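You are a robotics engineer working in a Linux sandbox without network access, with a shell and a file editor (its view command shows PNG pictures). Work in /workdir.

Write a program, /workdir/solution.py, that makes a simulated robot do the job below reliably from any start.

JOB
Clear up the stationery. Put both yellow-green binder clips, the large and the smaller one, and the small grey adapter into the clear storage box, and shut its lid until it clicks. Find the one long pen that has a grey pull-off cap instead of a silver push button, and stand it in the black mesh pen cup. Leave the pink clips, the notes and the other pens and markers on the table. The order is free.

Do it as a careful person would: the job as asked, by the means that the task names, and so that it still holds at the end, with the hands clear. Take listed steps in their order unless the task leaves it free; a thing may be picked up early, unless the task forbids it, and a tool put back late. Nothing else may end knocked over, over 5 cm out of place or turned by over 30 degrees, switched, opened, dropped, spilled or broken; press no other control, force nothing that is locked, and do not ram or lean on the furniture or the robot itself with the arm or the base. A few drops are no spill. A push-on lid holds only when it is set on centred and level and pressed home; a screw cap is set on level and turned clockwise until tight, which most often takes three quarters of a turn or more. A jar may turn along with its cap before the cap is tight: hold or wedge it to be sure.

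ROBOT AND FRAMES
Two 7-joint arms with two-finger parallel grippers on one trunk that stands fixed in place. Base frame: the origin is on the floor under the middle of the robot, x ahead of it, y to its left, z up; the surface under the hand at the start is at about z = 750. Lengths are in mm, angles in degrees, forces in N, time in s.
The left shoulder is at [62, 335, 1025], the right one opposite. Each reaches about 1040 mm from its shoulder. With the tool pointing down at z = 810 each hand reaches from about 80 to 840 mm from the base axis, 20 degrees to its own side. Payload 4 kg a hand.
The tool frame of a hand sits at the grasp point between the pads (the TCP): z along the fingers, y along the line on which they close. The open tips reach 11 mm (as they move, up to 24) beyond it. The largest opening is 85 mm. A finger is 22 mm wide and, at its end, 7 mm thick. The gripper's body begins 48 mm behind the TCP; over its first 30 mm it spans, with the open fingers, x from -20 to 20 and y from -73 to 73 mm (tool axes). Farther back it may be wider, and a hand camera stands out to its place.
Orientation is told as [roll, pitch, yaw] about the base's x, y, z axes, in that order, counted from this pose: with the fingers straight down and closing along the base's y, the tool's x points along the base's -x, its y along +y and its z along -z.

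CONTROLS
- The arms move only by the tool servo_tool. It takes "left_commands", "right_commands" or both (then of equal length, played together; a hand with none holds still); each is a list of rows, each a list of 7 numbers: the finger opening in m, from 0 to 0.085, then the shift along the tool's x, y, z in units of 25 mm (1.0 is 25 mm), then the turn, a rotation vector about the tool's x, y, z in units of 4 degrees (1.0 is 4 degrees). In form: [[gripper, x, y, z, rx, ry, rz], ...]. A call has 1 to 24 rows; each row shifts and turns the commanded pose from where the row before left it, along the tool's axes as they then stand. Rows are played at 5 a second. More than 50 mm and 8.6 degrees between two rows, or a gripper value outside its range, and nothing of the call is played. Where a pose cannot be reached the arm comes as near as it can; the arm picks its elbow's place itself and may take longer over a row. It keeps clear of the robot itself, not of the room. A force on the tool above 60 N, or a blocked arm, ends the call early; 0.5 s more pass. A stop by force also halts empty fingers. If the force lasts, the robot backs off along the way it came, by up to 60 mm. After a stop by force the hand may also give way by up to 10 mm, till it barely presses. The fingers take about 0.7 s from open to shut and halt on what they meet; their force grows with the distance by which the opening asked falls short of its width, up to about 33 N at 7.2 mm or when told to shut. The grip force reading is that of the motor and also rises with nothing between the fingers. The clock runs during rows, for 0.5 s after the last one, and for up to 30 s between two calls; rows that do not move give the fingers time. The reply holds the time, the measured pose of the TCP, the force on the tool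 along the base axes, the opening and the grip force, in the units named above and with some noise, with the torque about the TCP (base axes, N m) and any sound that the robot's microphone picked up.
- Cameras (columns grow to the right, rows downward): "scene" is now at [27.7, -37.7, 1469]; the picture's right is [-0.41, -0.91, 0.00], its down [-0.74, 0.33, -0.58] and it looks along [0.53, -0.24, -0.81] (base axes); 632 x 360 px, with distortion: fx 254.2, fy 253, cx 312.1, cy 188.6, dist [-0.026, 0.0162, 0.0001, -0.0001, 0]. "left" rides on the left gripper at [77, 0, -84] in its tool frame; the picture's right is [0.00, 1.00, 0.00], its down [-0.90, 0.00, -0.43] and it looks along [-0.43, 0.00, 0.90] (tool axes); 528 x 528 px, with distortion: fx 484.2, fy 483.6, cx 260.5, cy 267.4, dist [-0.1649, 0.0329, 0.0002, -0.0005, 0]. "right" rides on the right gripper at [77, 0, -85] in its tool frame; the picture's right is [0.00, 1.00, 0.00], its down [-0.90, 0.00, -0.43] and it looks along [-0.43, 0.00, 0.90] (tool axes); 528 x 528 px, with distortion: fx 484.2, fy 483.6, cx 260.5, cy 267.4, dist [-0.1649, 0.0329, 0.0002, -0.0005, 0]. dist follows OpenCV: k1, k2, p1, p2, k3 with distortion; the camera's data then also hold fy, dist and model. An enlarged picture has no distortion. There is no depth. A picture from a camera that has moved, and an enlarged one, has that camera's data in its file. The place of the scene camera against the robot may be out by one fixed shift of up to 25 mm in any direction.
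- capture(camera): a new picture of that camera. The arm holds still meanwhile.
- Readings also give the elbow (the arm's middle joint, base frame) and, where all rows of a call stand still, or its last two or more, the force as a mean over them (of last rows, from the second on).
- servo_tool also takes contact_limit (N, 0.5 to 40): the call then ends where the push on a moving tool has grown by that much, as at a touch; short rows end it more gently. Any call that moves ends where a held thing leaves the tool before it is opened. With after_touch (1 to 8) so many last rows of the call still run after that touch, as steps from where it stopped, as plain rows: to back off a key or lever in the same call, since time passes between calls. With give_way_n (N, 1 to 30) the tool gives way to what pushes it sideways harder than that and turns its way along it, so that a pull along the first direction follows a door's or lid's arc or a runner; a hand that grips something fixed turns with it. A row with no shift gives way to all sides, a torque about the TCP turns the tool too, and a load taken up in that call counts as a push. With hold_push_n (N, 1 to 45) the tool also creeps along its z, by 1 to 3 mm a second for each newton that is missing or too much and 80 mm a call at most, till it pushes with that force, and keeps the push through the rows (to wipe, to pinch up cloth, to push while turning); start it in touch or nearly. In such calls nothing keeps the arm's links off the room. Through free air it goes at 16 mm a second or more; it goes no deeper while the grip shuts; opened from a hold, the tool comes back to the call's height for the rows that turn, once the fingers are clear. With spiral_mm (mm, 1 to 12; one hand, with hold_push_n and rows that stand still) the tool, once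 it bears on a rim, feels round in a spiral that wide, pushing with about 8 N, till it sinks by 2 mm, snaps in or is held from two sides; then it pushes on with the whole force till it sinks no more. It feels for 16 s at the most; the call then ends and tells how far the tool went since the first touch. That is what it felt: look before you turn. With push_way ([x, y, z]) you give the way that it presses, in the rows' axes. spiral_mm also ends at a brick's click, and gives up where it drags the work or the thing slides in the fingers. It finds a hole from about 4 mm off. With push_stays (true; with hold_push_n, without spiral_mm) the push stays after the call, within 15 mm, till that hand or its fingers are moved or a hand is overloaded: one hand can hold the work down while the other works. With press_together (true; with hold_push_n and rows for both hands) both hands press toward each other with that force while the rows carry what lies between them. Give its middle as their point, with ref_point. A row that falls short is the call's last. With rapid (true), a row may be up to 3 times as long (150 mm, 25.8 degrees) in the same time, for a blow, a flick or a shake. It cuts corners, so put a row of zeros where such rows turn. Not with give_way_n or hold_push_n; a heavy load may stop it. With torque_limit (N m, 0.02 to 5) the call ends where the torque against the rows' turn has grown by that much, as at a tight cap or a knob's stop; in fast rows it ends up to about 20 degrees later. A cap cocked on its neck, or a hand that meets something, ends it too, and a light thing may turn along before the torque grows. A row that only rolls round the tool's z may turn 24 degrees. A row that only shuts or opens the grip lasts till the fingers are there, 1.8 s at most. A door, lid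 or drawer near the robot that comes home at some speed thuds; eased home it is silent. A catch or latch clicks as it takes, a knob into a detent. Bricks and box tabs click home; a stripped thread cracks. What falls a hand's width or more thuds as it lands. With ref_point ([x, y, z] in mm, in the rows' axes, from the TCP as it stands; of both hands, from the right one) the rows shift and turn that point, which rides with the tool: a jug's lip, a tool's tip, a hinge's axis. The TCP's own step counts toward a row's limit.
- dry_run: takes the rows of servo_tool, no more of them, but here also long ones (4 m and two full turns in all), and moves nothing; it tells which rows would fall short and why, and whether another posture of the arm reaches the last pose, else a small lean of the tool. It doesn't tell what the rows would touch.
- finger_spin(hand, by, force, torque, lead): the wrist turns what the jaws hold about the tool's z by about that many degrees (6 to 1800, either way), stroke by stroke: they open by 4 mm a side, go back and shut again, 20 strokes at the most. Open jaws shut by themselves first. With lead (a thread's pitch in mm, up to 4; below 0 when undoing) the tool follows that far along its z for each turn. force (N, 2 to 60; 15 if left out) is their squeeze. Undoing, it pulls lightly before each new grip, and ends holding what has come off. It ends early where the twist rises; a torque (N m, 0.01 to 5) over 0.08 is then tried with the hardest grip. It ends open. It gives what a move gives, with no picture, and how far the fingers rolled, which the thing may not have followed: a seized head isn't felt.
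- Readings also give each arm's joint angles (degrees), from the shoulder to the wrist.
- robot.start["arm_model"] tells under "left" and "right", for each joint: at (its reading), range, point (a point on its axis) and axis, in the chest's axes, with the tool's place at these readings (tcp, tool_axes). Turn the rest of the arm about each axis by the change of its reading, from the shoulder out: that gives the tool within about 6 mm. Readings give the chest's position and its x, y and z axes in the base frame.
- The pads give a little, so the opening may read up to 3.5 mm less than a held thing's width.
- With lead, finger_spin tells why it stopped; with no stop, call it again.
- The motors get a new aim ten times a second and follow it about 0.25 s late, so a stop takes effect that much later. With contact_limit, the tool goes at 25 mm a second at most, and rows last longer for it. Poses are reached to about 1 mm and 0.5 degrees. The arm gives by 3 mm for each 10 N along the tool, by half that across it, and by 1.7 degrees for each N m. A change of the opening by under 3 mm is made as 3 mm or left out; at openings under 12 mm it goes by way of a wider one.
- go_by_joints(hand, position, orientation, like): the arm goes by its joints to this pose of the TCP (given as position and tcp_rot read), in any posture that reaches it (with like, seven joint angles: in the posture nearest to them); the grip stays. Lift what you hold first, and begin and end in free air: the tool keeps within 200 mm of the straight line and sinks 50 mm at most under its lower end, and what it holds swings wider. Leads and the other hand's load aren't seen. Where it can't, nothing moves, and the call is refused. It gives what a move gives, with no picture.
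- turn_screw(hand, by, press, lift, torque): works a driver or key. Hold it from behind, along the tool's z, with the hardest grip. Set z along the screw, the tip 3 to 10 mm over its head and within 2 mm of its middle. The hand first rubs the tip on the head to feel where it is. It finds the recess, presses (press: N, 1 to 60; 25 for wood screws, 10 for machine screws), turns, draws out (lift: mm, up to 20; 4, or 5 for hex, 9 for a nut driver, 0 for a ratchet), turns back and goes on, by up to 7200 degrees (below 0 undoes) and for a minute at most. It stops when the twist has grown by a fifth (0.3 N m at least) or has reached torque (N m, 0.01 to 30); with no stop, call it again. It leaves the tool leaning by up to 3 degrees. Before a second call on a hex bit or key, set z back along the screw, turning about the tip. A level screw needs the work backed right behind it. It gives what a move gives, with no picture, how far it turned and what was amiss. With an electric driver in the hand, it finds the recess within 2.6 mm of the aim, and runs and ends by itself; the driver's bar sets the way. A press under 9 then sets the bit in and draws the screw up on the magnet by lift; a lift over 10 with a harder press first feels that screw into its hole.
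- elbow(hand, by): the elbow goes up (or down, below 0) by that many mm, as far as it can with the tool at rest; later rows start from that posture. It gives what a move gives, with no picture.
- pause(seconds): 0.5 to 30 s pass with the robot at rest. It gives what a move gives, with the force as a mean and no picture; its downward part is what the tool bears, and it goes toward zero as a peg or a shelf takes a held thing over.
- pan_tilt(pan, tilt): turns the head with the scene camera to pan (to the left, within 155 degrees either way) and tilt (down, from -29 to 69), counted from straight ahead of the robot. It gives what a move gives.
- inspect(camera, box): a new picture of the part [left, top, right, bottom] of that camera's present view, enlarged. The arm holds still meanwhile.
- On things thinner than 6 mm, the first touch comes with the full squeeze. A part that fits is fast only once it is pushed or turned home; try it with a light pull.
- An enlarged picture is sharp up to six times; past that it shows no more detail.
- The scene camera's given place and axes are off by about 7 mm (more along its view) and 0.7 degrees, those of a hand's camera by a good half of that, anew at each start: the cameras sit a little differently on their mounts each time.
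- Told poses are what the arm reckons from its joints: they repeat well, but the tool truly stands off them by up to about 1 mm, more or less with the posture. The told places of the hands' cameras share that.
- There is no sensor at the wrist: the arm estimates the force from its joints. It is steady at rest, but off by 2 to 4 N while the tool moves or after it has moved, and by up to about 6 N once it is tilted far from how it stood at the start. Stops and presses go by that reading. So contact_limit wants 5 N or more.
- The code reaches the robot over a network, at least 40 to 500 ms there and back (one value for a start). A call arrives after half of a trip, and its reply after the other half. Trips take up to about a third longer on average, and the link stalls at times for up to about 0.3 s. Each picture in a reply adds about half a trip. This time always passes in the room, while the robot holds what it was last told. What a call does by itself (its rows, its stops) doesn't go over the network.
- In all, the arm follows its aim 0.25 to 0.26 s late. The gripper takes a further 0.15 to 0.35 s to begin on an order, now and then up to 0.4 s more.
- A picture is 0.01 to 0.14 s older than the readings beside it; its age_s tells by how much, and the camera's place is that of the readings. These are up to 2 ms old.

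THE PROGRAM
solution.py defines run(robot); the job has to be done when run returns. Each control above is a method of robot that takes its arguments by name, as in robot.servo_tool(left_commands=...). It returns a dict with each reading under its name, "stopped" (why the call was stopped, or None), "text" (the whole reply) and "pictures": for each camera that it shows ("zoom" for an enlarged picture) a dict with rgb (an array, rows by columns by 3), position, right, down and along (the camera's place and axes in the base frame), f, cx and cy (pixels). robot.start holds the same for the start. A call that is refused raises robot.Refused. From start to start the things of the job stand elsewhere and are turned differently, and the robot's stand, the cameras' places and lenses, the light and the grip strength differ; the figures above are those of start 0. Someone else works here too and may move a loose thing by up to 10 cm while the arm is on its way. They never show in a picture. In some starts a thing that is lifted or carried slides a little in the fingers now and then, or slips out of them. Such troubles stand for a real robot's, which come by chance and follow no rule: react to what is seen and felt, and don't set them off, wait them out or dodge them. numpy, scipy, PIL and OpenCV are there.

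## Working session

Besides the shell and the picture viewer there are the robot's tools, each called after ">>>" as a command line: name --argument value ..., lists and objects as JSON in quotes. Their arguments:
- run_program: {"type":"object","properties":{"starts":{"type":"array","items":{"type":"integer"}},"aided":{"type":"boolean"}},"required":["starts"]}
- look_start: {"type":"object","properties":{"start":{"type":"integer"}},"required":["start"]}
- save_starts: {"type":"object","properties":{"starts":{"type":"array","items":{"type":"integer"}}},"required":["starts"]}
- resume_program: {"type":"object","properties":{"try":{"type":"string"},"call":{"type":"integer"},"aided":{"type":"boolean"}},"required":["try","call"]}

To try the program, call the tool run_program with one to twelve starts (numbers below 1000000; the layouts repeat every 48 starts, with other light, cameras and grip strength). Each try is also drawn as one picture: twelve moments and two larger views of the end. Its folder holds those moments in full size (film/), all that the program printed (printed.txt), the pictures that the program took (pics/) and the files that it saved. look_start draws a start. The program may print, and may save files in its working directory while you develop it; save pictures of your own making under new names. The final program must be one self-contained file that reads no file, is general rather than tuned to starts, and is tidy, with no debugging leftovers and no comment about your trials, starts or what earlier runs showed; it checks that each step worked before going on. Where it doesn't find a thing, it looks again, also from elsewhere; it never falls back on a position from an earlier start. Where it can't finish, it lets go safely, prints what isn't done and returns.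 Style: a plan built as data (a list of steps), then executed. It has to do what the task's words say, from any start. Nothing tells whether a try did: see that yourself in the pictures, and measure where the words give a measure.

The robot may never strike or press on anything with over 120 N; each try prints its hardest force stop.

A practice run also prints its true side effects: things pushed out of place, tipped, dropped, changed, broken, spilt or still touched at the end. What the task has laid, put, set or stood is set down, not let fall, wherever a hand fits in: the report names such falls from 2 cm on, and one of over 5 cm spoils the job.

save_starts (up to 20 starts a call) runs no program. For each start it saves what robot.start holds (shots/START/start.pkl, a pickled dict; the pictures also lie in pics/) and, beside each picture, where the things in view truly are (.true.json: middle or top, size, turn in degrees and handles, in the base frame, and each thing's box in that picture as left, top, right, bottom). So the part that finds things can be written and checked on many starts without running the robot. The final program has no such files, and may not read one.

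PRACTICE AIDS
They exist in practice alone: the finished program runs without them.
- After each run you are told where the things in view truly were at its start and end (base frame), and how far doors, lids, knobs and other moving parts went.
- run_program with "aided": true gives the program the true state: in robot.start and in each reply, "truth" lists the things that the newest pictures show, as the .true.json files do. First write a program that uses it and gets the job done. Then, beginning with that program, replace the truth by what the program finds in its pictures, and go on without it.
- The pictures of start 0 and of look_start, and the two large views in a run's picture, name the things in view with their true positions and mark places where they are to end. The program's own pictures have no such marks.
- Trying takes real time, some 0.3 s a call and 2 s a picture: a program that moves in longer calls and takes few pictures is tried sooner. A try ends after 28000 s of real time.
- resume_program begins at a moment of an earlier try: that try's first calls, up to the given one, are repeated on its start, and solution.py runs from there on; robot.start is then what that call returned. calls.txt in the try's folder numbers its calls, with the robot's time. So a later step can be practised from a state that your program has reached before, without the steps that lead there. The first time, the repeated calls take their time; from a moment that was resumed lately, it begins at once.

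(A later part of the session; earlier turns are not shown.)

```bash
cd /workdir && ls && wc -l src/*.py && cat dev/build.sh && cat src/a_base.py src/b_arm.py
```

```text
dev
pics
runs
shots
solution.py
src
start0
viz
  135 src/a_base.py
  184 src/b_arm.py
  115 src/c_things.py
  357 src/d_vision.py
  275 src/e_plan.py
  560 src/f_job.py
 1626 total
#!/bin/bash
# build.sh [final]: joins the parts; "final" leaves the debug lines out
cd /workdir; cat src/[a-z]_*.py > dev/core.py
if [ "$1" = final ]; then grep -v '#DBG' dev/core.py | python -c "import sys;print(sys.stdin.read().rstrip().replace('\n\n\n\n','\n\n\n'))" > solution.py; else cp dev/core.py solution.py; fi
python -c "import ast;ast.parse(open('solution.py').read())"
"""Clear up the stationery: two clips and the adapter into the box, lid shut, capped pen into the cup.

Lengths are in mm, angles in degrees, forces in N, all in the robot's base frame.
"""
from dataclasses import dataclass, field, replace
from itertools import product

import cv2
import numpy as np
from scipy import ndimage, optimize
from scipy.spatial.transform import Rotation

TABLE = 750.0
UP = np.array([0.0, 0.0, 1.0])


class Trouble(Exception):
    """A step did not work out; the message says what was seen or felt."""


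# --------------------------------------------------------------------------- geometry

def unit(angle):
    """The level direction at this angle from the base's x."""
    a = np.radians(angle)
    return np.stack([np.cos(a), np.sin(a), np.zeros_like(a)], -1)


def bearing(vector):
    vector = np.asarray(vector, float)
    return np.degrees(np.arctan2(vector[..., 1], vector[..., 0]))


def wrap(angle):
    return (angle + 180.0) % 360.0 - 180.0


def length(vector):
    return np.linalg.norm(vector, axis=-1)


def at_height(xy, z):
    return np.array([xy[0], xy[1], z], float)


def turn(rotvec):
    """Rotation matrices from rotation vectors in degrees."""
    return Rotation.from_rotvec(np.asarray(rotvec, float), degrees=True).as_matrix()


def about(axis, angle):
    """Rotation matrices about the x (0), y (1) or z (2) axis."""
    return turn(np.multiply.outer(angle, np.eye(3)[axis]))


def angle_between(a, b):
    return np.degrees(Rotation.from_matrix(a.T @ b).magnitude())


def aim(facing, tilt=0.0, heading=0.0):
    """Tool axes: fingers down, camera on the side `facing`, then the fingers tilted toward `heading`."""
    swing = turn(np.asarray(tilt, float)[..., None] * unit(np.asarray(heading) - 90.0))
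    return swing @ about(2, facing) @ np.diag([1.0, -1.0, -1.0])


def unaim(axes):
    """The facing, tilt and heading of these tool axes."""
    tilt, heading = np.degrees(np.arccos(np.clip(-axes[2, 2], -1, 1))), bearing(axes[:, 2])
    return bearing(turn(-tilt * unit(heading - 90.0)) @ axes[:, 0]), tilt, heading


def rounded_rectangle(u, v, half_u, half_v, corner):
    """Signed distance from the outline of a rectangle with round corners."""
    a, b = np.abs(u) - half_u + corner, np.abs(v) - half_v + corner
    return np.hypot(np.maximum(a, 0), np.maximum(b, 0)) + np.minimum(np.maximum(a, b), 0) - corner


def extruded(across, along):
    """Signed distance from a prism, given those from its outline and from its end faces."""
    return np.hypot(np.maximum(across, 0), np.maximum(along, 0)) + np.minimum(np.maximum(across, along), 0)


def shortfall(value, wanted):
    """A cost that grows from zero, where the value is as wanted, to one, where it is zero."""
    return np.clip(1 - value / wanted, 0, None) ** 2


def grid(*choices):
    """Every combination of the choices, as one array for each of them."""
    return [part.ravel().astype(float) for part in np.meshgrid(*choices, indexing="ij")]


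@dataclass
class Pose:
    """A point with its axes, or a whole batch of them."""
    point: np.ndarray
    axes: np.ndarray

    def __getitem__(self, index):
        return Pose(self.point[index], self.axes[index])

    def moved(self, shift):
        return Pose(self.point + shift, self.axes)

    def backed(self, distance):
        return self.moved(-distance * self.axes[..., 2])

    def raised_to(self, z):
        return self.moved(np.maximum(z - self.point[..., 2:], 0) * UP)

    def place(self, local):
        local = np.asarray(local, float)
        if local.ndim == 1:
            return self.axes @ local + self.point
        return local @ np.swapaxes(self.axes, -1, -2) + self.point[..., None, :]

    def local(self, points):
        return (np.asarray(points, float) - self.point) @ self.axes


def between(a, b, step, step_angle):
    """Poses on the straight way from a to b, b included."""
    rotvec = Rotation.from_matrix(a.axes.T @ b.axes).as_rotvec(degrees=True)
    count = max(1, int(np.ceil(max(length(b.point - a.point) / step, length(rotvec) / step_angle))))
    return [Pose(a.point + (b.point - a.point) * t, a.axes @ turn(rotvec * t))
            for t in np.arange(1, count + 1) / count]


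def sampled(way, step, step_angle):
    return [pose for a, b in zip(way, way[1:]) for pose in between(a, b, step, step_angle)]


def log(*a): #DBG
    with np.printoptions(precision=2,suppress=True,linewidth=200): #DBG
        print(*[round(float(x),2) if isinstance(x,(float,np.floating)) else x for x in a],file=open('log.txt','a')) #DBG

# --------------------------------------------------------------------------- the arms

FULL_OPENING = 85.0
ROWS_PER_CALL = 24
CAMERA_PLACE, CAMERA_SIGHT = np.array([77.0, 0.0, -84.0]), np.array([-0.292, 0.0, 0.956])


def tip_reach(opening):
    """How far the finger tips stand beyond the TCP; they advance as they close."""
    return np.sqrt(57.5 ** 2 - (opening / 2 - 5.5) ** 2) - 33.0


def hand_balls(opening):
    """Balls (x, y, z, radius in tool axes) that cover the hand and the wrist."""
    tip, half = tip_reach(opening), opening / 2
    knee = np.array([np.interp(opening, [0, 32, 85], [56, 61, 66]), np.interp(opening, [0, 32, 85], [-65, -72, -90])])
    outer, inner = np.array([half + 25.5, tip - 46]), np.array([half + 7.5, tip - 39])
    finger = [(x, half + 3.5, tip - z, 3.5) for x in (-7.5, 0, 7.5) for z in (3.5, 9, 15, 22, 29)]
    finger += [(x, half + 9.5, tip - z, 4) for x in (-3.5, 3.5) for z in (11, 18, 25, 32)]
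    finger += [(x, *(outer + (knee - outer) * t), 7.5) for x in (-7, 7) for t in np.linspace(0, 1, 6)]
    finger += [(x, *(inner + ([13, -82] - inner) * t), 8.5) for x in (-11, 11) for t in np.linspace(0, 1, 5)]
    finger += [(0, *(knee + ([31, -88] - knee) * t), 9) for t in (0.35, 0.7)] + [(0, 22, -85, 20)]
    body = [(0, 0, -68, 20)] + [(*(27.5 * unit(a)[:2]), -114, 10.5) for a in range(0, 360, 30)]
    body += [(0, 0, z, 39) for z in (-142, -170, -200, -230)] + [(0, 0, -270, 48), (0, 0, -310, 62)]
    body += [(-49, y, z, 10) for y in (-9, 9) for z in (-92, -112)]
    body += [(82, 0, -101, 19), (52, 0, -118, 9)] + [(62, y, -157, 19) for y in (-34, -17, 0, 17, 34)]
    return np.array(finger + [(x, -y, z, r) for x, y, z, r in finger] + body, float)


def pad_corners(opening):
    return np.array([(x, side * (opening / 2 + y), tip_reach(opening))
                     for x in (-11, 11) for y in (0, 7) for side in (-1, 1)])


class Arm:
    """One arm: its commanded pose, what it can reach, and its moves."""

    def __init__(self, robot, side):
        self.robot, self.side = robot, side
        start = robot.start
        model = start["arm_model"][side]
        joints = np.array(model["point"]) @ np.array(start["chest axes"]) + start["chest position"]
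        self.outward = np.sign(joints[0, 1])
        self.shoulder = joints[1]
        self.upper, self.fore = length(joints[3] - joints[1]), length(joints[5] - joints[3])
        self.wrist = length(np.array(model["tcp"]) - model["point"][5])
        first = np.sign(model["axis"][0][2])
        self.signs = np.array([first, 1, -first, 1, -first, 1, -first])
        self.reply = start
        self.pose = self.measured()
        self.opening = FULL_OPENING
        self.load, self.parked = None, False
        self.way_out, self.heard, self.missed = [], [], []
        self.camera_shift, self.camera_trust = np.zeros(3), 0.4

    def read(self, name):
        return self.reply[f"{self.side}_{name}"]

    def measured(self):
        axes = Rotation.from_euler("xyz", self.read("tcp_rot"), degrees=True).as_matrix() @ aim(180.0)
        return Pose(np.array(self.read("position"), float), axes)

    def posture(self, points, axes):
        """Joint angles with the elbow up, and how many mm or degrees they keep from the arm's limits."""
        wrist = points - self.wrist * axes[..., 2]
        ray = wrist - self.shoulder
        span, a, b = length(ray), self.upper, self.fore
        bend = np.arccos(np.clip((span ** 2 - a ** 2 - b ** 2) / (2 * a * b), -1, 1))
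        lean = np.degrees(np.arccos(ray[..., 2] / span) - np.arctan2(b * np.sin(bend), a + b * np.cos(bend)))
        forearm = about(2, bearing(ray)) @ about(1, lean + np.degrees(bend))
        rest = np.swapaxes(forearm, -1, -2) @ axes @ about(2, 180.0)
        flip = np.where(rest[..., 0, 2] < 0, -1.0, 1.0)
        fifth = np.degrees(np.arctan2(flip * rest[..., 1, 2], flip * rest[..., 0, 2]))
        sixth = flip * np.degrees(np.arccos(np.clip(rest[..., 2, 2], -1, 1)))
        last = np.degrees(np.arctan2(flip * rest[..., 2, 1], -flip * rest[..., 2, 0]))
        joints = np.stack([bearing(ray), lean, 0 * lean, np.degrees(bend), fifth, sixth, last], -1) * self.signs
        past_trunk = np.min([length((self.shoulder + t * ray)[..., :2]) for t in (0.4, 0.55, 0.7, 0.85, 1.0)], 0)
        slack = np.min([a + b - 6 - span, span - 275, 113 - np.abs(sixth), 168 - np.abs(last),
                        past_trunk - 170, wrist[..., 2] - TABLE - 120], axis=0)
        return joints, slack

    def reluctance(self, poses):
        """A cost for poses like those that the arm has failed to get to."""
        wrists = poses.backed(self.wrist).point
        return sum(80 * shortfall(length(wrists - pose.backed(self.wrist).point), 220) for pose in self.missed)

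    def balls(self):
        hand = hand_balls(self.load.width if self.load else self.opening)
        return np.vstack([hand, self.load.balls]) if self.load else hand

    def turn_to(self, axes):
        return np.degrees(np.arccos(np.clip(((axes * self.pose.axes).sum((-1, -2)) - 1) / 2, -1, 1)))

    def azimuth(self, point):
        return bearing(point - self.shoulder)

    def eased(self, pose):
        """The pose, with the tool tilted about the TCP just enough to bring the wrist within reach."""
        for _ in range(45):
            ray = pose.backed(self.wrist).point - self.shoulder
            beyond = length(ray) - np.clip(length(ray), 300, self.upper + self.fore - 20)
            axis = np.cross(pose.axes[:, 2], ray)
            if beyond == 0 or length(axis) < 1:
                break
            pose = Pose(pose.point, turn(2 * np.sign(beyond) * axis / length(axis)) @ pose.axes)
        return pose

    def sweep(self, a, b):
        """Poses from a to b in a straight line, turning the way round that the last joint allows."""
        ends = []
        for pose in (a, b):
            facing, tilt, heading = unaim(pose.axes)
            ends.append(np.array([wrap(facing - self.azimuth(pose.point)), *(tilt * unit(heading)[:2])]))
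        count = int(np.ceil(max(length(b.point - a.point) / 200, np.abs(ends[1] - ends[0]).max() / 50)))
        way = []
        for t in np.arange(1, count) / max(count, 1):
            point, now = a.point + (b.point - a.point) * t, ends[0] + (ends[1] - ends[0]) * t
            way.append(self.eased(Pose(point, aim(now[0] + self.azimuth(point), length(now[1:]), bearing(now[1:])))))
        return way + [b]

    def rows(self, poses, start):
        rows = []
        for a, b in zip([start] + poses, poses):
            rotvec = Rotation.from_matrix(a.axes.T @ b.axes).as_rotvec(degrees=True)
            rows.append([float(v) for v in (self.opening / 1000, *a.local(b.point) / 25, *rotvec / 4)])
        return rows

    def can_follow(self, way):
        """Whether the robot itself finds that the arm can follow this way from its present posture."""
        try:
            reply = self.robot.dry_run(**{f"{self.side}_commands": self.rows(way[:ROWS_PER_CALL], self.pose)})
        except self.robot.Refused:
            return False
        if any("fall short" in key for key in reply): log('DRY',self.side,self.read('joint angles'),self.posture(self.pose.point,self.pose.axes)[0],'->',self.posture(way[-1].point,way[-1].axes),reply['text'][:700].replace('\n',' | ')) #DBG
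        return not any("fall short" in key for key in reply)

    def note(self, reply):
        self.reply = reply
        if reply.get("heard"):
            self.heard.append(str(reply["heard"]))
            log('HEARD',reply['heard'],reply['clock']) #DBG

    def follow(self, way, step=45.0, step_angle=8.0, give=5.0, **guards):
        """Servo along the way. Returns why the move ended early, or None."""
        poses = sampled([self.pose] + way, step, step_angle)
        for first in range(0, len(poses), ROWS_PER_CALL):
            part = poses[first:first + ROWS_PER_CALL]
            self.note(self.robot.servo_tool(**{f"{self.side}_commands": self.rows(part, self.pose)}, **guards))
            self.pose, there = part[-1], self.measured()
            off = max(length(there.point - self.pose.point), 2 * angle_between(there.axes, self.pose.axes))
            short = off > give + 0.8 * length(self.read("force"))
            if self.reply["stopped"] or short:
                log('STOP',self.side,str(self.reply['stopped'])[:90],there.point-self.pose.point,self.read('force'),self.read('width')) #DBG
                self.pose = there
                return self.reply["stopped"] or "the arm fell short"
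        return None

    def straighten(self):
        """Brings the arm back into the posture that the plans assume, where it has drifted far from that."""
        drift = np.abs(self.posture(self.pose.point, self.pose.axes)[0] - self.read("joint angles"))
        if drift.max() > 50:
            log('straighten',self.side,self.read('joint angles')) #DBG
            self.swing(self.pose)
            log('  now',self.read('joint angles')) #DBG

    def swing(self, pose):
        """Goes by the joints into the elbow-up posture at this pose. Returns whether it got there."""
        angles = Rotation.from_matrix(pose.axes @ aim(180.0).T).as_euler("xyz", degrees=True)
        try:
            self.note(self.robot.go_by_joints(hand=self.side, position=pose.point.tolist(), orientation=angles.tolist(),
                                              like=self.posture(pose.point, pose.axes)[0].tolist()))
        except self.robot.Refused:
            import sys; log('REFUSED',str(sys.exc_info()[1])[:300]) #DBG
            return False
        self.pose = self.measured()
        return not self.reply["stopped"]

    def grip(self, opening):
        """Drives the fingers to this opening and returns the width that they stop at."""
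        self.opening = float(opening)
        self.note(self.robot.servo_tool(**{f"{self.side}_commands": self.rows([self.pose] * 3, self.pose)}))
        return self.read("width")
```

```bash
cd /workdir && cat src/c_things.py src/d_vision.py
```

```text
# --------------------------------------------------------------------------- the things

def outline(half_u, half_v, corner, z, count=6):
    """Points round a rectangle with round corners, at the height z."""
    angles = np.concatenate([np.linspace(a, a + 90, count) for a in (0, 90, 180, 270)])
    middles = np.repeat([(1, 1, 0), (-1, 1, 0), (-1, -1, 0), (1, -1, 0)], count, 0) * [half_u - corner, half_v - corner, 0]
    return middles + corner * unit(angles) + z * UP


@dataclass
class Placed:
    """Something that stands on the table, with the frame u (along yaw), v, height above the table."""
    xy: np.ndarray
    yaw: float = 0.0

    @property
    def frame(self):
        return Pose(at_height(self.xy, TABLE), about(2, self.yaw))


@dataclass
class Box(Placed):
    """The storage box; u points to the hinge. The lid's frame is: out from the hinge, v, out of its top."""
    lid: float = 182.0
    rise: float = 0.0

    HALF_U, HALF_V, HEIGHT, FLOOR = 71.5, 111.0, 95.0, 2.5
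    HINGE_HEIGHT, LID_TOP = 93.0, 16.5
    SHUT, AJAR, UPRIGHT, OPEN = 0.0, 25.0, 92.0, 182.0
    AT_REST = (SHUT, OPEN)

    @property
    def frame(self):
        return super().frame.moved(self.rise * UP)

    @property
    def lid_frame(self):
        axes = about(2, self.yaw + 180.0) @ about(1, -self.lid)
        return Pose(self.frame.place([self.HALF_U, 0, self.HINGE_HEIGHT]), axes)

    def solids(self):
        body = np.vstack([outline(73, 112.5, 28, 94.5), outline(73, 112.5, 28, 89), outline(70, 109.5, 25, 0.5)])
        lid = np.vstack([outline(74.5, 114.5, 30, -3), outline(74.5, 114.5, 30, 6), outline(68.5, 108.5, 25, 16)]) + [72, 0, 0]
        return [self.frame.place(body), self.lid_frame.place(lid)]

    def from_walls(self, points):
        u, v, z = np.moveaxis(self.frame.local(points), -1, 0)
        across = rounded_rectangle(u, v, self.HALF_U - 2.5, self.HALF_V - 2.5, 25)
        return extruded(np.abs(across) - 2.5, z - self.HEIGHT)

    def from_lid(self, points, closing=False):
        """Distance from the lid or, with `closing`, from all that it sweeps on its way to shut."""
        r, v, h = np.moveaxis(self.lid_frame.local(points), -1, 0)
        if closing:
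            ahead = np.clip(wrap(np.degrees(np.arctan2(-h, r)) - self.lid / 2) + self.lid / 2, 0, self.lid)
            c, s, _ = np.moveaxis(unit(ahead), -1, 0)
            r, h = r * c - h * s, h * c + r * s
        skirt = extruded(rounded_rectangle(r - 73, v, 74, 113, 29), np.abs(h - 1.5) - 5)
        return np.minimum(skirt, extruded(rounded_rectangle(r - 72, v, 69, 109, 25), np.abs(h - 10) - 6.5))

    def distance(self, points):
        return np.minimum(self.from_walls(points), self.from_lid(points))

    def apart_from(self, other):
        """How far the rim lies from that of the other box, where it lies farthest."""
        return length(self.solids()[0] - other.solids()[0]).max()

    def holds(self, xy):
        u, v, _ = self.frame.local(at_height(xy, TABLE))
        return rounded_rectangle(u, v, self.HALF_U, self.HALF_V, 27) < 0


@dataclass
class Cup(Placed):
    RADIUS, HEIGHT, FLOOR = 45.0, 97.0, 3.0

    def solids(self):
        rings = [outline(r, r, r, z, 10) for r, z in ((self.RADIUS, self.HEIGHT - 2), (self.RADIUS - 2, 2))]
        return [self.frame.place(np.vstack(rings))]

    def distance(self, points):
        return extruded(np.abs(length(points[..., :2] - self.xy) - self.RADIUS + 2) - 2, points[..., 2] - TABLE - self.HEIGHT)


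@dataclass(frozen=True, eq=False)
class Shape:
    """A loose thing as it lies: balls (u, v, height, radius) that cover it, and the ways to take it.

    A grip is: its place along u, the fingers' line of closing counted from u, the width, and a cost.
    Both pads have to reach below the height `waist`.
    """
    height: float
    balls: np.ndarray
    grips: tuple
    corners: np.ndarray = None
    waist: float = 7.0


def clip_shape(depth, width, height, handles):
    corners = [(u * depth / 2, v * width / 2, z) for u, top in ((-1, height), (1, 4)) for v in (-1, 1) for z in (0, top)]
    balls = [(u, v, z + 2 * np.sign(1 - z), 2) for u, v, z in corners] + [(handles * t - 6, 0, 5, 5) for t in (0.6, 1.0)]
    return Shape(height - 2, np.array(balls), ((-2, 90, width, 0),), np.array(corners))


LARGE_CLIP, SMALL_CLIP = clip_shape(21, 32, 11, 47), clip_shape(17, 25, 8.5, 38)
ADAPTER = Shape(12, np.array([(u, v, 6, 6) for u in (-6, 6, 14) for v in (-3, 3)]), ((0, 90, 18, 0), (4, 0, 31, 25)))
PEN = Shape(11, np.array([(u, 0, 6, 6) for u in np.linspace(-64, 64, 9)]), ((50, 90, 12, 0), (-46, 90, 10, 25)), waist=4.6)


@dataclass
class Thing(Placed):
    """A clip (u points to its handles), the adapter (to its plug) or the pen (to its cap)."""
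    shape: Shape = None
    score: float = 0.0

# --------------------------------------------------------------------------- seeing

WORK_AREA = ((190.0, 1130.0), (-560.0, 620.0))
OPEN_MIDDLE = np.array([480.0, -40.0])


class View:
    """A picture with its camera, whose height may be `unsure`; `hidden` marks the robot's own fingers."""

    def __init__(self, picture, shift=np.zeros(3), unsure=False):
        self.data, self.unsure = picture, unsure
        self.position = np.array(picture["position"], float) + shift
        self.axes = np.array([picture["right"], picture["down"], picture["along"]], float).T
        self.log = np.log(np.asarray(picture["rgb"], np.float32) + 8)
        self.hidden = np.zeros(self.log.shape[:2], np.uint8)

    def project(self, points):
        x, y, z = np.moveaxis((points - self.position) @ self.axes, -1, 0)
        z = np.maximum(z, 1.0)
        x, y = np.clip(x / z, -1.3, 1.3), np.clip(y / z, -1.3, 1.3)
        k1, k2, p1, p2, k3 = self.data.get("dist", np.zeros(5))
        r = x * x + y * y
        radial = 1 + r * (k1 + r * (k2 + r * k3))
        x, y = x * radial + 2 * p1 * x * y + p2 * (r + 2 * x * x), y * radial + p1 * (r + 2 * y * y) + 2 * p2 * x * y
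        f = self.data["f"]
        return np.stack([f * x + self.data["cx"], self.data.get("fy", f) * y + self.data["cy"]], -1)

    def margin(self, pixels):
        """How far these pixels lie inside the picture; below zero where it shows nothing of the room."""
        rows, columns = self.hidden.shape
        inside = np.minimum(pixels, [columns - 1, rows - 1] - pixels).min(-1)
        x, y = np.moveaxis(np.clip(pixels, 0, [columns - 1, rows - 1]).astype(int), -1, 0)
        return np.where(self.hidden[y, x], -1.0, inside)

    def hide(self, pose, balls):
        centres = pose.place(balls[:, :3])
        depths = (centres - self.position) @ self.axes[:, 2]
        for pixel, depth, radius in zip(self.project(centres), depths, balls[:, 3]):
            if depth > 45:
                cv2.circle(self.hidden, tuple(pixel.astype(int)), int(self.data["f"] * (1.2 * radius + 2) / depth), 1, -1)


def pick_up(image, pixels):
    pixels = pixels.astype(np.float32)
    return cv2.remap(image, pixels[..., 0], pixels[..., 1], cv2.INTER_LINEAR, borderMode=cv2.BORDER_REPLICATE)


class PlanView:
    """The views laid flat on a level plane: rows run along x, columns along y."""

    def __init__(self, views, z, area, cell):
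        self.origin, self.cell = np.array([area[0][0], area[1][0]]), cell
        x, y = np.meshgrid(np.arange(*area[0], cell), np.arange(*area[1], cell), indexing="ij")
        self.points = np.stack([x, y, np.full_like(x, z)], -1)
        self.log, best = np.zeros(x.shape + (3,), np.float32), np.zeros(x.shape)
        for view in views:
            pixels = view.project(self.points)
            margin = view.margin(pixels)
            pixel_size = (view.position[2] - z) / view.data["f"]
            image = cv2.GaussianBlur(view.log, (0, 0), max(0.5, 0.4 * cell / pixel_size))
            self.log[margin > best] = pick_up(image, pixels)[margin > best]
            best = np.maximum(best, margin)
        self.seen = best > 0
        if self.seen.any():
            self.log[~self.seen] = np.median(self.log[self.seen], 0)

    def xy(self, row, column):
        return self.origin + self.cell * np.array([row, column], float)

    def read(self, image, points):
        cells = (np.asarray(points)[..., :2] - self.origin) / self.cell
        return ndimage.map_coordinates(image, np.moveaxis(cells, -1, 0), order=1, mode="nearest")

    def disc(self, diameter):
        size = int(diameter / self.cell) | 1
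        return cv2.getStructuringElement(cv2.MORPH_ELLIPSE, (size, size))


def around(xy, reach):
    return [(xy[0] - reach, xy[0] + reach), (xy[1] - reach, xy[1] + reach)]


def silhouette(view, solids, spacing):
    """Points on the joint outline of convex solids, as weights of their corners, with outward normals."""
    corners = [view.project(solid).astype(np.float32) for solid in solids]
    hulls = [cv2.convexHull(c, returnPoints=False)[:, 0] for c in corners]
    offsets = np.cumsum([0] + [len(c) for c in corners])
    weights, normals = [], []
    for n, (pixels, hull) in enumerate(zip(corners, hulls)):
        ring = np.append(hull, hull[0])
        run = np.append(0, np.cumsum(length(np.diff(pixels[ring], axis=0))))
        for place in np.interp(np.arange(0, run[-1], spacing), run, np.arange(len(ring))):
            side = min(int(place), len(hull) - 1)
            a, b, t = ring[side], ring[side + 1], place - side
            edge = pixels[b] - pixels[a]
            normal = np.array([edge[1], -edge[0]]) / (length(edge) + 1e-9)
            beside = tuple(map(float, pixels[a] + t * edge + 3 * normal))
            if all(cv2.pointPolygonTest(c[h], beside, False) < 0 for c, h in zip(corners, hulls)):
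                weight = np.zeros(offsets[-1])
                weight[offsets[n] + a], weight[offsets[n] + b] = 1 - t, t
                weights.append(weight)
                normals.append(normal)
    return np.reshape(weights, (-1, offsets[-1])), np.reshape(normals, (-1, 2))


def fit_silhouette(views, solids_at, guess, shade, searches=(10, 6, 3, 2), contrast=0.04):
    """Moves a model until its outline lies on edges where `shade` falls outward.

    `shade` holds weights for the log colours; None takes any edge.
    Returns the model's parameters and the share of its visible outline that found an edge.
    """
    images = [cv2.GaussianBlur(v.log @ np.float32(shade or (1 / 3,) * 3), (0, 0), 0.9) for v in views]
    values, share = np.array(guess, float), 0.0
    for search in searches:
        steps = np.arange(-search - 1, search + 1.01, 0.5)
        corners = [np.vstack(solids_at(values + nudge)) for nudge in np.vstack([0 * values, 0.1 * np.eye(len(values))])]
        slopes, offsets, found = [], [], []
        for view, image in zip(views, images):
            weights, normals = silhouette(view, solids_at(values), 5.0)
            pixels = [view.project(weights @ c) for c in corners]
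            line = pixels[0][:, None] + steps[:, None] * normals[:, None]
            shown = view.margin(line).min(1) > 0
            if shown.any():
                profile = pick_up(image, line[shown])
                fall = (profile[:, :-4] - profile[:, 4:]) / 2
                fall = np.maximum(fall, 0) if shade else np.abs(fall)
                best = (np.sqrt(fall) * np.exp(-0.3 * (steps[2:-2] / search) ** 2)).argmax(1)
                offsets.append(steps[2:-2][best])
                found.append(fall[np.arange(len(best)), best] > contrast)
                slopes.append(np.stack([((p - pixels[0]) * normals).sum(1)[shown] / 0.1 for p in pixels[1:]], 1))
        if not found or np.concatenate(found).sum() < 30:
            return values, 0.0
        slopes, offsets, found = np.vstack(slopes), np.concatenate(offsets), np.concatenate(found)
        change = np.zeros(len(values))
        for _ in range(8):
            trust = found / (1 + ((offsets - slopes @ change) / (0.3 * search + 0.3)) ** 2) ** 2
            change = np.linalg.solve(slopes.T * trust @ slopes + 0.3 * np.eye(len(values)), slopes.T * trust @ offsets)
        values += change
        share = np.mean(found & (np.abs(offsets - slopes @ change) < 1.6))
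    return values, share


def camera_shift(view, pose):
    """How far the hand camera truly sits from its given place (tool axes), from where it sees the open fingers."""
    tip, half = tip_reach(FULL_OPENING), FULL_OPENING / 2
    pad, back = outline(11, 18.7, 4, 0) + [0, tip - 18.7, 0], outline(7, 20, 3, 0) + [0, tip - 27, 0]
    solids = [np.array([(x, side * (half + y), z) for x, z, _ in shape for y in faces])
              for shape, faces in ((pad, (0, 7)), (back, (7, 13.5))) for side in (-1, 1)]
    fits = [fit_silhouette([view], lambda shift: [pose.place(s - shift) for s in solids], (x, y, 0), None, (14, 8, 4, 2, 2))
            for x, y in product((-3, 3), (-3, 3))]
    return max(fits, key=lambda fit: fit[1])


def peaks(score, count, apart):
    """The cells of the highest values that lie some cells apart."""
    score = score.copy()
    for _ in range(count):
        row, column = np.unravel_index(score.argmax(), score.shape)
        yield row, column, score[row, column]
        score[max(0, row - apart):row + apart, max(0, column - apart):column + apart] = -np.inf


def edge_directions(plan):
    """The plan's edges as complex numbers: twice the normal's angle, and a size up to one."""
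    slope = sum(1j ** axis * ndimage.gaussian_filter(plan.log[..., 2], 0.8, order=np.eye(2, dtype=int)[axis]) for axis in (0, 1))
    return slope ** 2 / (np.abs(slope) ** 2 + 0.025 ** 2) * ndimage.binary_erosion(plan.seen, iterations=3)


def outline_match(edges, cell, yaw, half_u, half_v):
    """For each cell, the share of a box-shaped outline round it that lies on edges."""
    u, v = np.mgrid[-55:56, -55:56] * cell
    c, s, _ = unit(yaw)
    rim = rounded_rectangle(u * c + v * s, v * c - u * s, half_u, half_v, 26)
    normal = sum(1j ** axis * np.gradient(rim, cell, axis=axis) for axis in (0, 1))
    pattern = normal ** 2 * np.exp(-0.5 * (rim / 2.5) ** 2)
    return sum(cv2.filter2D(np.float32(part(edges)), -1, np.float32(part(pattern)), borderType=cv2.BORDER_CONSTANT)
               for part in (np.real, np.imag)) / np.abs(pattern).sum()


def box_guesses(views, area, last):
    """Places and turns at which the outlines of a box's floor, its rim and the open lid beside that lie on edges."""
    top, bottom = (PlanView(views, TABLE + z, area, 2.5) for z in (Box.HINGE_HEIGHT, 1.0))
    top_edges, bottom_edges = edge_directions(top), edge_directions(bottom)
    allowed, matches = length(top.points[..., :2] - last.xy) < 125 if last else 1.0, []
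    for angle in last.yaw + np.arange(-45.0, 46.0, 3.0) if last else np.arange(0.0, 180.0, 3.0):
        rim = outline_match(top_edges, top.cell, angle, 70, 110)
        body = rim + ndimage.maximum_filter(outline_match(bottom_edges, top.cell, angle, 68, 108), 3)
        for yaw in (angle,) if last else (angle, angle - 180.0):
            beside = ndimage.shift(ndimage.maximum_filter(rim, 3), -2 * Box.HALF_U * unit(yaw)[:2] / top.cell, order=0)
            score = (body + beside * (last is None or last.lid != Box.SHUT)) * allowed
            matches += [(match, Box(top.xy(row, column), yaw)) for row, column, match in peaks(score, 3, 20)]
    guesses = []
    for match, box in sorted(matches, key=lambda pair: -pair[0])[:200]:
        if match > 0.5 and all(box.apart_from(other) > 60 for _, other in guesses):
            guesses.append((match, box))
    return guesses[:2 if last else 5]


def find_box(views, area, last=None):
    """The box whose outline fits best, or None; `last` is how it stood before."""
    def box_at(values, lid):
        return Box(values[:2], wrap(values[2]), lid, values[3])

    lids = (Box.OPEN,) if last is None else (last.lid,) if last.lid in Box.AT_REST else (last.lid, *Box.AT_REST)
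    fits = []
    for (match, guess), rise, lid in product(box_guesses(views, area, last), (-36, -18, 0, 18, 36) if views[0].unsure else (0,), lids):
        parts = 2 if lid in Box.AT_REST else 1
        start = guess.xy + (views[0].position[:2] - guess.xy) * rise / (views[0].position[2] - TABLE)
        values, share = fit_silhouette(views, lambda values: box_at(values, lid).solids()[:parts],
                                       [*start, guess.yaw, rise], (0, 0, 1), (8, 5, 3, 2))
        fits.append((match + share, share, box_at(values, lid)))
    merit, share, box = max(fits, key=lambda fit: fit[0], default=(0.0, 0.0, None))
    log('box',*(['merit %.2f share %.2f'%(merit,share),box.xy,box.yaw,box.lid,box.rise,'next',max([f[0] for f in fits if f[2].apart_from(box)>50],default=0.)] if box else [])) #DBG
    if share < 0.5 or merit < (1.2 if last else 1.8 if views[0].unsure else 2.5) or abs(box.rise) > (65 if views[0].unsure else 20):
        return None
    return box if views[0].unsure else replace(box, rise=0.0)


def lid_angle(view, box):
    """How far the lid stands open, by the edges along its rim; zero where no raised lid shows."""
    def rim_at(values):
        return replace(box, lid=values[0]).solids()[1:]

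    fits = [fit_silhouette([view], rim_at, [angle], None, (8, 4, 2), 0.025) for angle in np.arange(30.0, 186.0, 5.0)]
    (angle,), share = max(((values, share * (values[0] > Box.AJAR)) for values, share in fits), key=lambda fit: fit[1])
    log('lid angle %.0f share %.2f'%(angle,share)) #DBG
    return Box.SHUT if share < 0.75 else Box.OPEN if angle > 172 else angle


def find_cup(views, area, last=None):
    """The pen cup: a dark patch that has the outline of the upright cylinder."""
    plan = PlanView(views, TABLE + Cup.HEIGHT / 2, area, 3.0)
    shade = plan.log.mean(-1)
    dark = np.float32(np.clip(np.percentile(shade, 60) - shade, 0, 0.6))
    inner, outer = (np.float32(plan.disc(size)) for size in (84, 190))
    score = cv2.filter2D(dark, -1, inner / inner.sum()) - cv2.filter2D(dark, -1, outer / outer.sum())
    guesses = [plan.xy(row, column) for row, column, _ in peaks(score, 5, 8)] + ([last.xy] if last else [])
    fits = [fit_silhouette(views, lambda xy: Cup(xy).solids(), guess, (-0.4, -0.4, -0.2), (24, 14, 8, 4, 2)) for guess in guesses]
    values, share = max(fits, key=lambda fit: fit[1])
    log('cup',np.round([f[1] for f in fits],2),values) #DBG
    return Cup(values) if share > 0.5 else None



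def rectangle_of(plan, patch):
    """The middle, length, width and direction of the smallest rectangle round a patch of cells."""
    middle, sides, angle = cv2.minAreaRect(np.argwhere(patch).astype(np.float32))
    return plan.xy(*middle), *(np.sort(sides)[::-1] + 0.6) * plan.cell, angle + 90.0 * (sides[1] > sides[0])


def patches(plan, shade, core, ring, least, count):
    """Patches whose `shade` stands out from a ring round them, each with that contrast."""
    inner = cv2.erode(shade, plan.disc(core))
    outer, hole = np.float32(plan.disc(ring)), plan.disc(0.75 * ring)
    outer -= np.pad(hole, (len(outer) - len(hole)) // 2)
    contrast = (inner - cv2.filter2D(shade, -1, outer / outer.sum())) * plan.seen
    taken = np.zeros(shade.shape, bool)
    for row, column, height in peaks(contrast, count, int(10 / plan.cell)):
        if height > least and not taken[row, column]:
            above = cv2.morphologyEx(np.uint8(shade > inner[row, column] - 0.4 * height), cv2.MORPH_OPEN, plan.disc(0.5 * core))
            labels = cv2.connectedComponents(above)[1]
            patch = labels == labels[row, column]
            if patch.sum() * plan.cell ** 2 < 1600:
                taken |= patch
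                yield patch, height


def mean_over(plan, image, thing, along, across):
    """The image's median over a rectangle that is given in the thing's frame."""
    u, v = grid(np.linspace(*along, 9), np.linspace(*across, 5))
    return np.median(plan.read(image, thing.frame.place(np.stack([u, v, 0 * u], -1))))


def find_clips(views, area, cell):
    """The yellow-green clips, each as the wedge whose outline covers its patch of colour best."""
    plan = PlanView(views, TABLE + 6, area, cell)
    green = cv2.GaussianBlur(plan.log @ np.float32([-1, 2, -1]), (0, 0), 0.7 / cell)
    light, eye, clips = plan.log.mean(-1), views[0].position, []
    wires = cv2.dilate(cv2.morphologyEx(light, cv2.MORPH_TOPHAT, plan.disc(7)), plan.disc(5))
    for patch, contrast in patches(plan, np.maximum(green, np.median(green)), 9, 64, 0.1, 6):
        cells = plan.points[patch][:, :2]
        if len(cells) * cell ** 2 < 150 or np.median((plan.log[..., 1] - plan.log[..., 2])[patch]) < 0.1:
            continue
        fits = []
        for shape, yaw in product((LARGE_CLIP, SMALL_CLIP), np.arange(0.0, 360.0, 3.0)):
            corners = Placed(cells.mean(0), yaw).frame.place(shape.corners)
            flat = eye + (corners - eye) * (TABLE + 6 - eye[2]) / (corners[:, 2:] - eye[2])
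            hull = cv2.convexHull(np.float32(flat[:, :2] - cells.mean(0)))[:, 0]
            moments = cv2.moments(hull)
            middle = np.array([moments["m10"], moments["m01"]]) / moments["m00"]
            normals = (np.roll(hull, -1, 0) - hull) @ [[0, -1], [1, 0]]
            inside = ((cells - cells.mean(0) + middle) @ normals.T < (normals * hull).sum(1)).all(1).sum() * cell ** 2
            clip = Thing(cells.mean(0) - middle, yaw, shape, inside / (moments["m00"] + len(cells) * cell ** 2 - inside))
            tip = shape.balls[-1, 0]
            fits.append((clip.score + 0.15 * min(mean_over(plan, wires, clip, (0.4 * tip, tip), (-5, 5)) / 0.2, 1), clip))
        clip = max(fits, key=lambda fit: fit[0])[1]
        clip.dbg=(round(float(contrast),2),round(float(clip.score),2),len(cells)*cell**2) #DBG
        clips.append(replace(clip, score=clip.score * min(contrast / 0.2, 1)))
        clips[-1].dbg=clip.dbg #DBG
    return [clip for clip in clips if clip.score > 0.4]


def likeness(*misfits):
    """One for a perfect match, falling with each misfit, which counts in units of its tolerance."""
    return float(np.exp(-0.5 * np.sum(np.square(misfits))))


def find_adapters(views, area, cell):
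    """Light grey blocks of the adapter's size, with a dark plug at one end."""
    plan = PlanView(views, TABLE + 11, area, cell)
    light, adapters = plan.log.mean(-1), []
    for patch, contrast in patches(plan, light, 12, 46, 0.1, 25):
        xy, long, wide, yaw = rectangle_of(plan, patch)
        red, green, blue = np.median(plan.log[patch], 0)
        ends = [Thing(xy, yaw + flip, ADAPTER) for flip in (0, 180)]
        plugs = [mean_over(plan, light, end, (long / 2 + 2, long / 2 + 6), (-4, 4)) for end in ends]
        beside = np.median([mean_over(plan, light, end, (-8, 8), (v, v + 5)) for end in ends for v in (16, 24)])
        fill = patch.sum() * cell ** 2 / (long * wide)
        score = likeness((long - 24.5) / 3.5, (wide - 18.5) / 3, min(fill - 0.82, 0) / 0.1, min(contrast - 0.45, 0) / 0.3,
                         (red - green + 0.04) / 0.08, (green - blue) / 0.1, max(min(plugs) - beside + 0.03, 0) / 0.12)
        adapters.append(replace(ends[int(np.argmin(plugs))], score=score))
        adapters[-1].dbg=np.round([long,wide,fill,contrast,red-green,green-blue,min(plugs)-beside],2) #DBG
    return [adapter for adapter in adapters if adapter.score > 0.02]


def find_pens(views, area, cell):
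    """Pens with a white label between a short black end and a long dark grip and cap, and no silver at either end."""
    plan = PlanView(views, TABLE + 7, area, cell)
    light, pens = plan.log.mean(-1), []
    layers = (light, 2 * (plan.log[..., 0] - plan.log[..., 2]))
    for patch, contrast in patches(plan, light, 4, 30, 0.2, 80):
        xy, long, wide, yaw = rectangle_of(plan, patch)
        for flip in (0, 180) if 24 < long < 58 and wide < 15 else ():
            pen = Thing(xy + 29 * unit(yaw + flip)[:2], yaw + flip, PEN)
            label, dark, distinct = mean_over(plan, light, pen, (-40, -18), (-1.5, 1.5)), [], []
            for span in ((-68, -58), (0, 28), (34, 50), (54, 66)):
                lanes = np.array([[mean_over(plan, layer, pen, span, (v - 0.5, v + 0.5)) for layer in layers]
                                  for v in (-16, 16, *range(-6, 7, 2))])
                distinct.append(min(length(lanes[2:] - table).max() for table in lanes[:2]))
                dark.append(label - np.median(lanes[4:7, 0]))
            pen.dbg=np.round([long,wide,contrast,*dark,*distinct],2) #DBG
            pen.score = likeness((long - 39) / 10, min(min(dark) - 0.7, 0) / 0.3, *(np.minimum(distinct, 0.4) - 0.4) / 0.15)
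            pens.append(pen)
    return [pen for pen in pens if pen.score > 0.02]


def free_room(views, area, cell):
    """A plan of the table, and for each of its cells the distance to the nearest thing or edge."""
    plan = PlanView(views, TABLE + 3, area, cell)
    light, tint = plan.log.mean(-1), plan.log - plan.log.mean(-1, keepdims=True)
    bare = plan.seen & (length(cv2.blur(tint, (3, 3)) - np.median(tint[plan.seen], 0)) < 0.11)
    usual = np.median(light[bare]) if bare.any() else 0.0
    weight = np.float32(bare & (np.abs(light - usual) < 0.5))
    ground = cv2.GaussianBlur(light * weight, (0, 0), 30 / cell) / (cv2.GaussianBlur(weight, (0, 0), 30 / cell) + 1e-6)
    bare &= np.abs(light - ground) < 0.22
    return plan, ndimage.distance_transform_edt(np.pad(bare, 1))[1:-1, 1:-1] * cell
```

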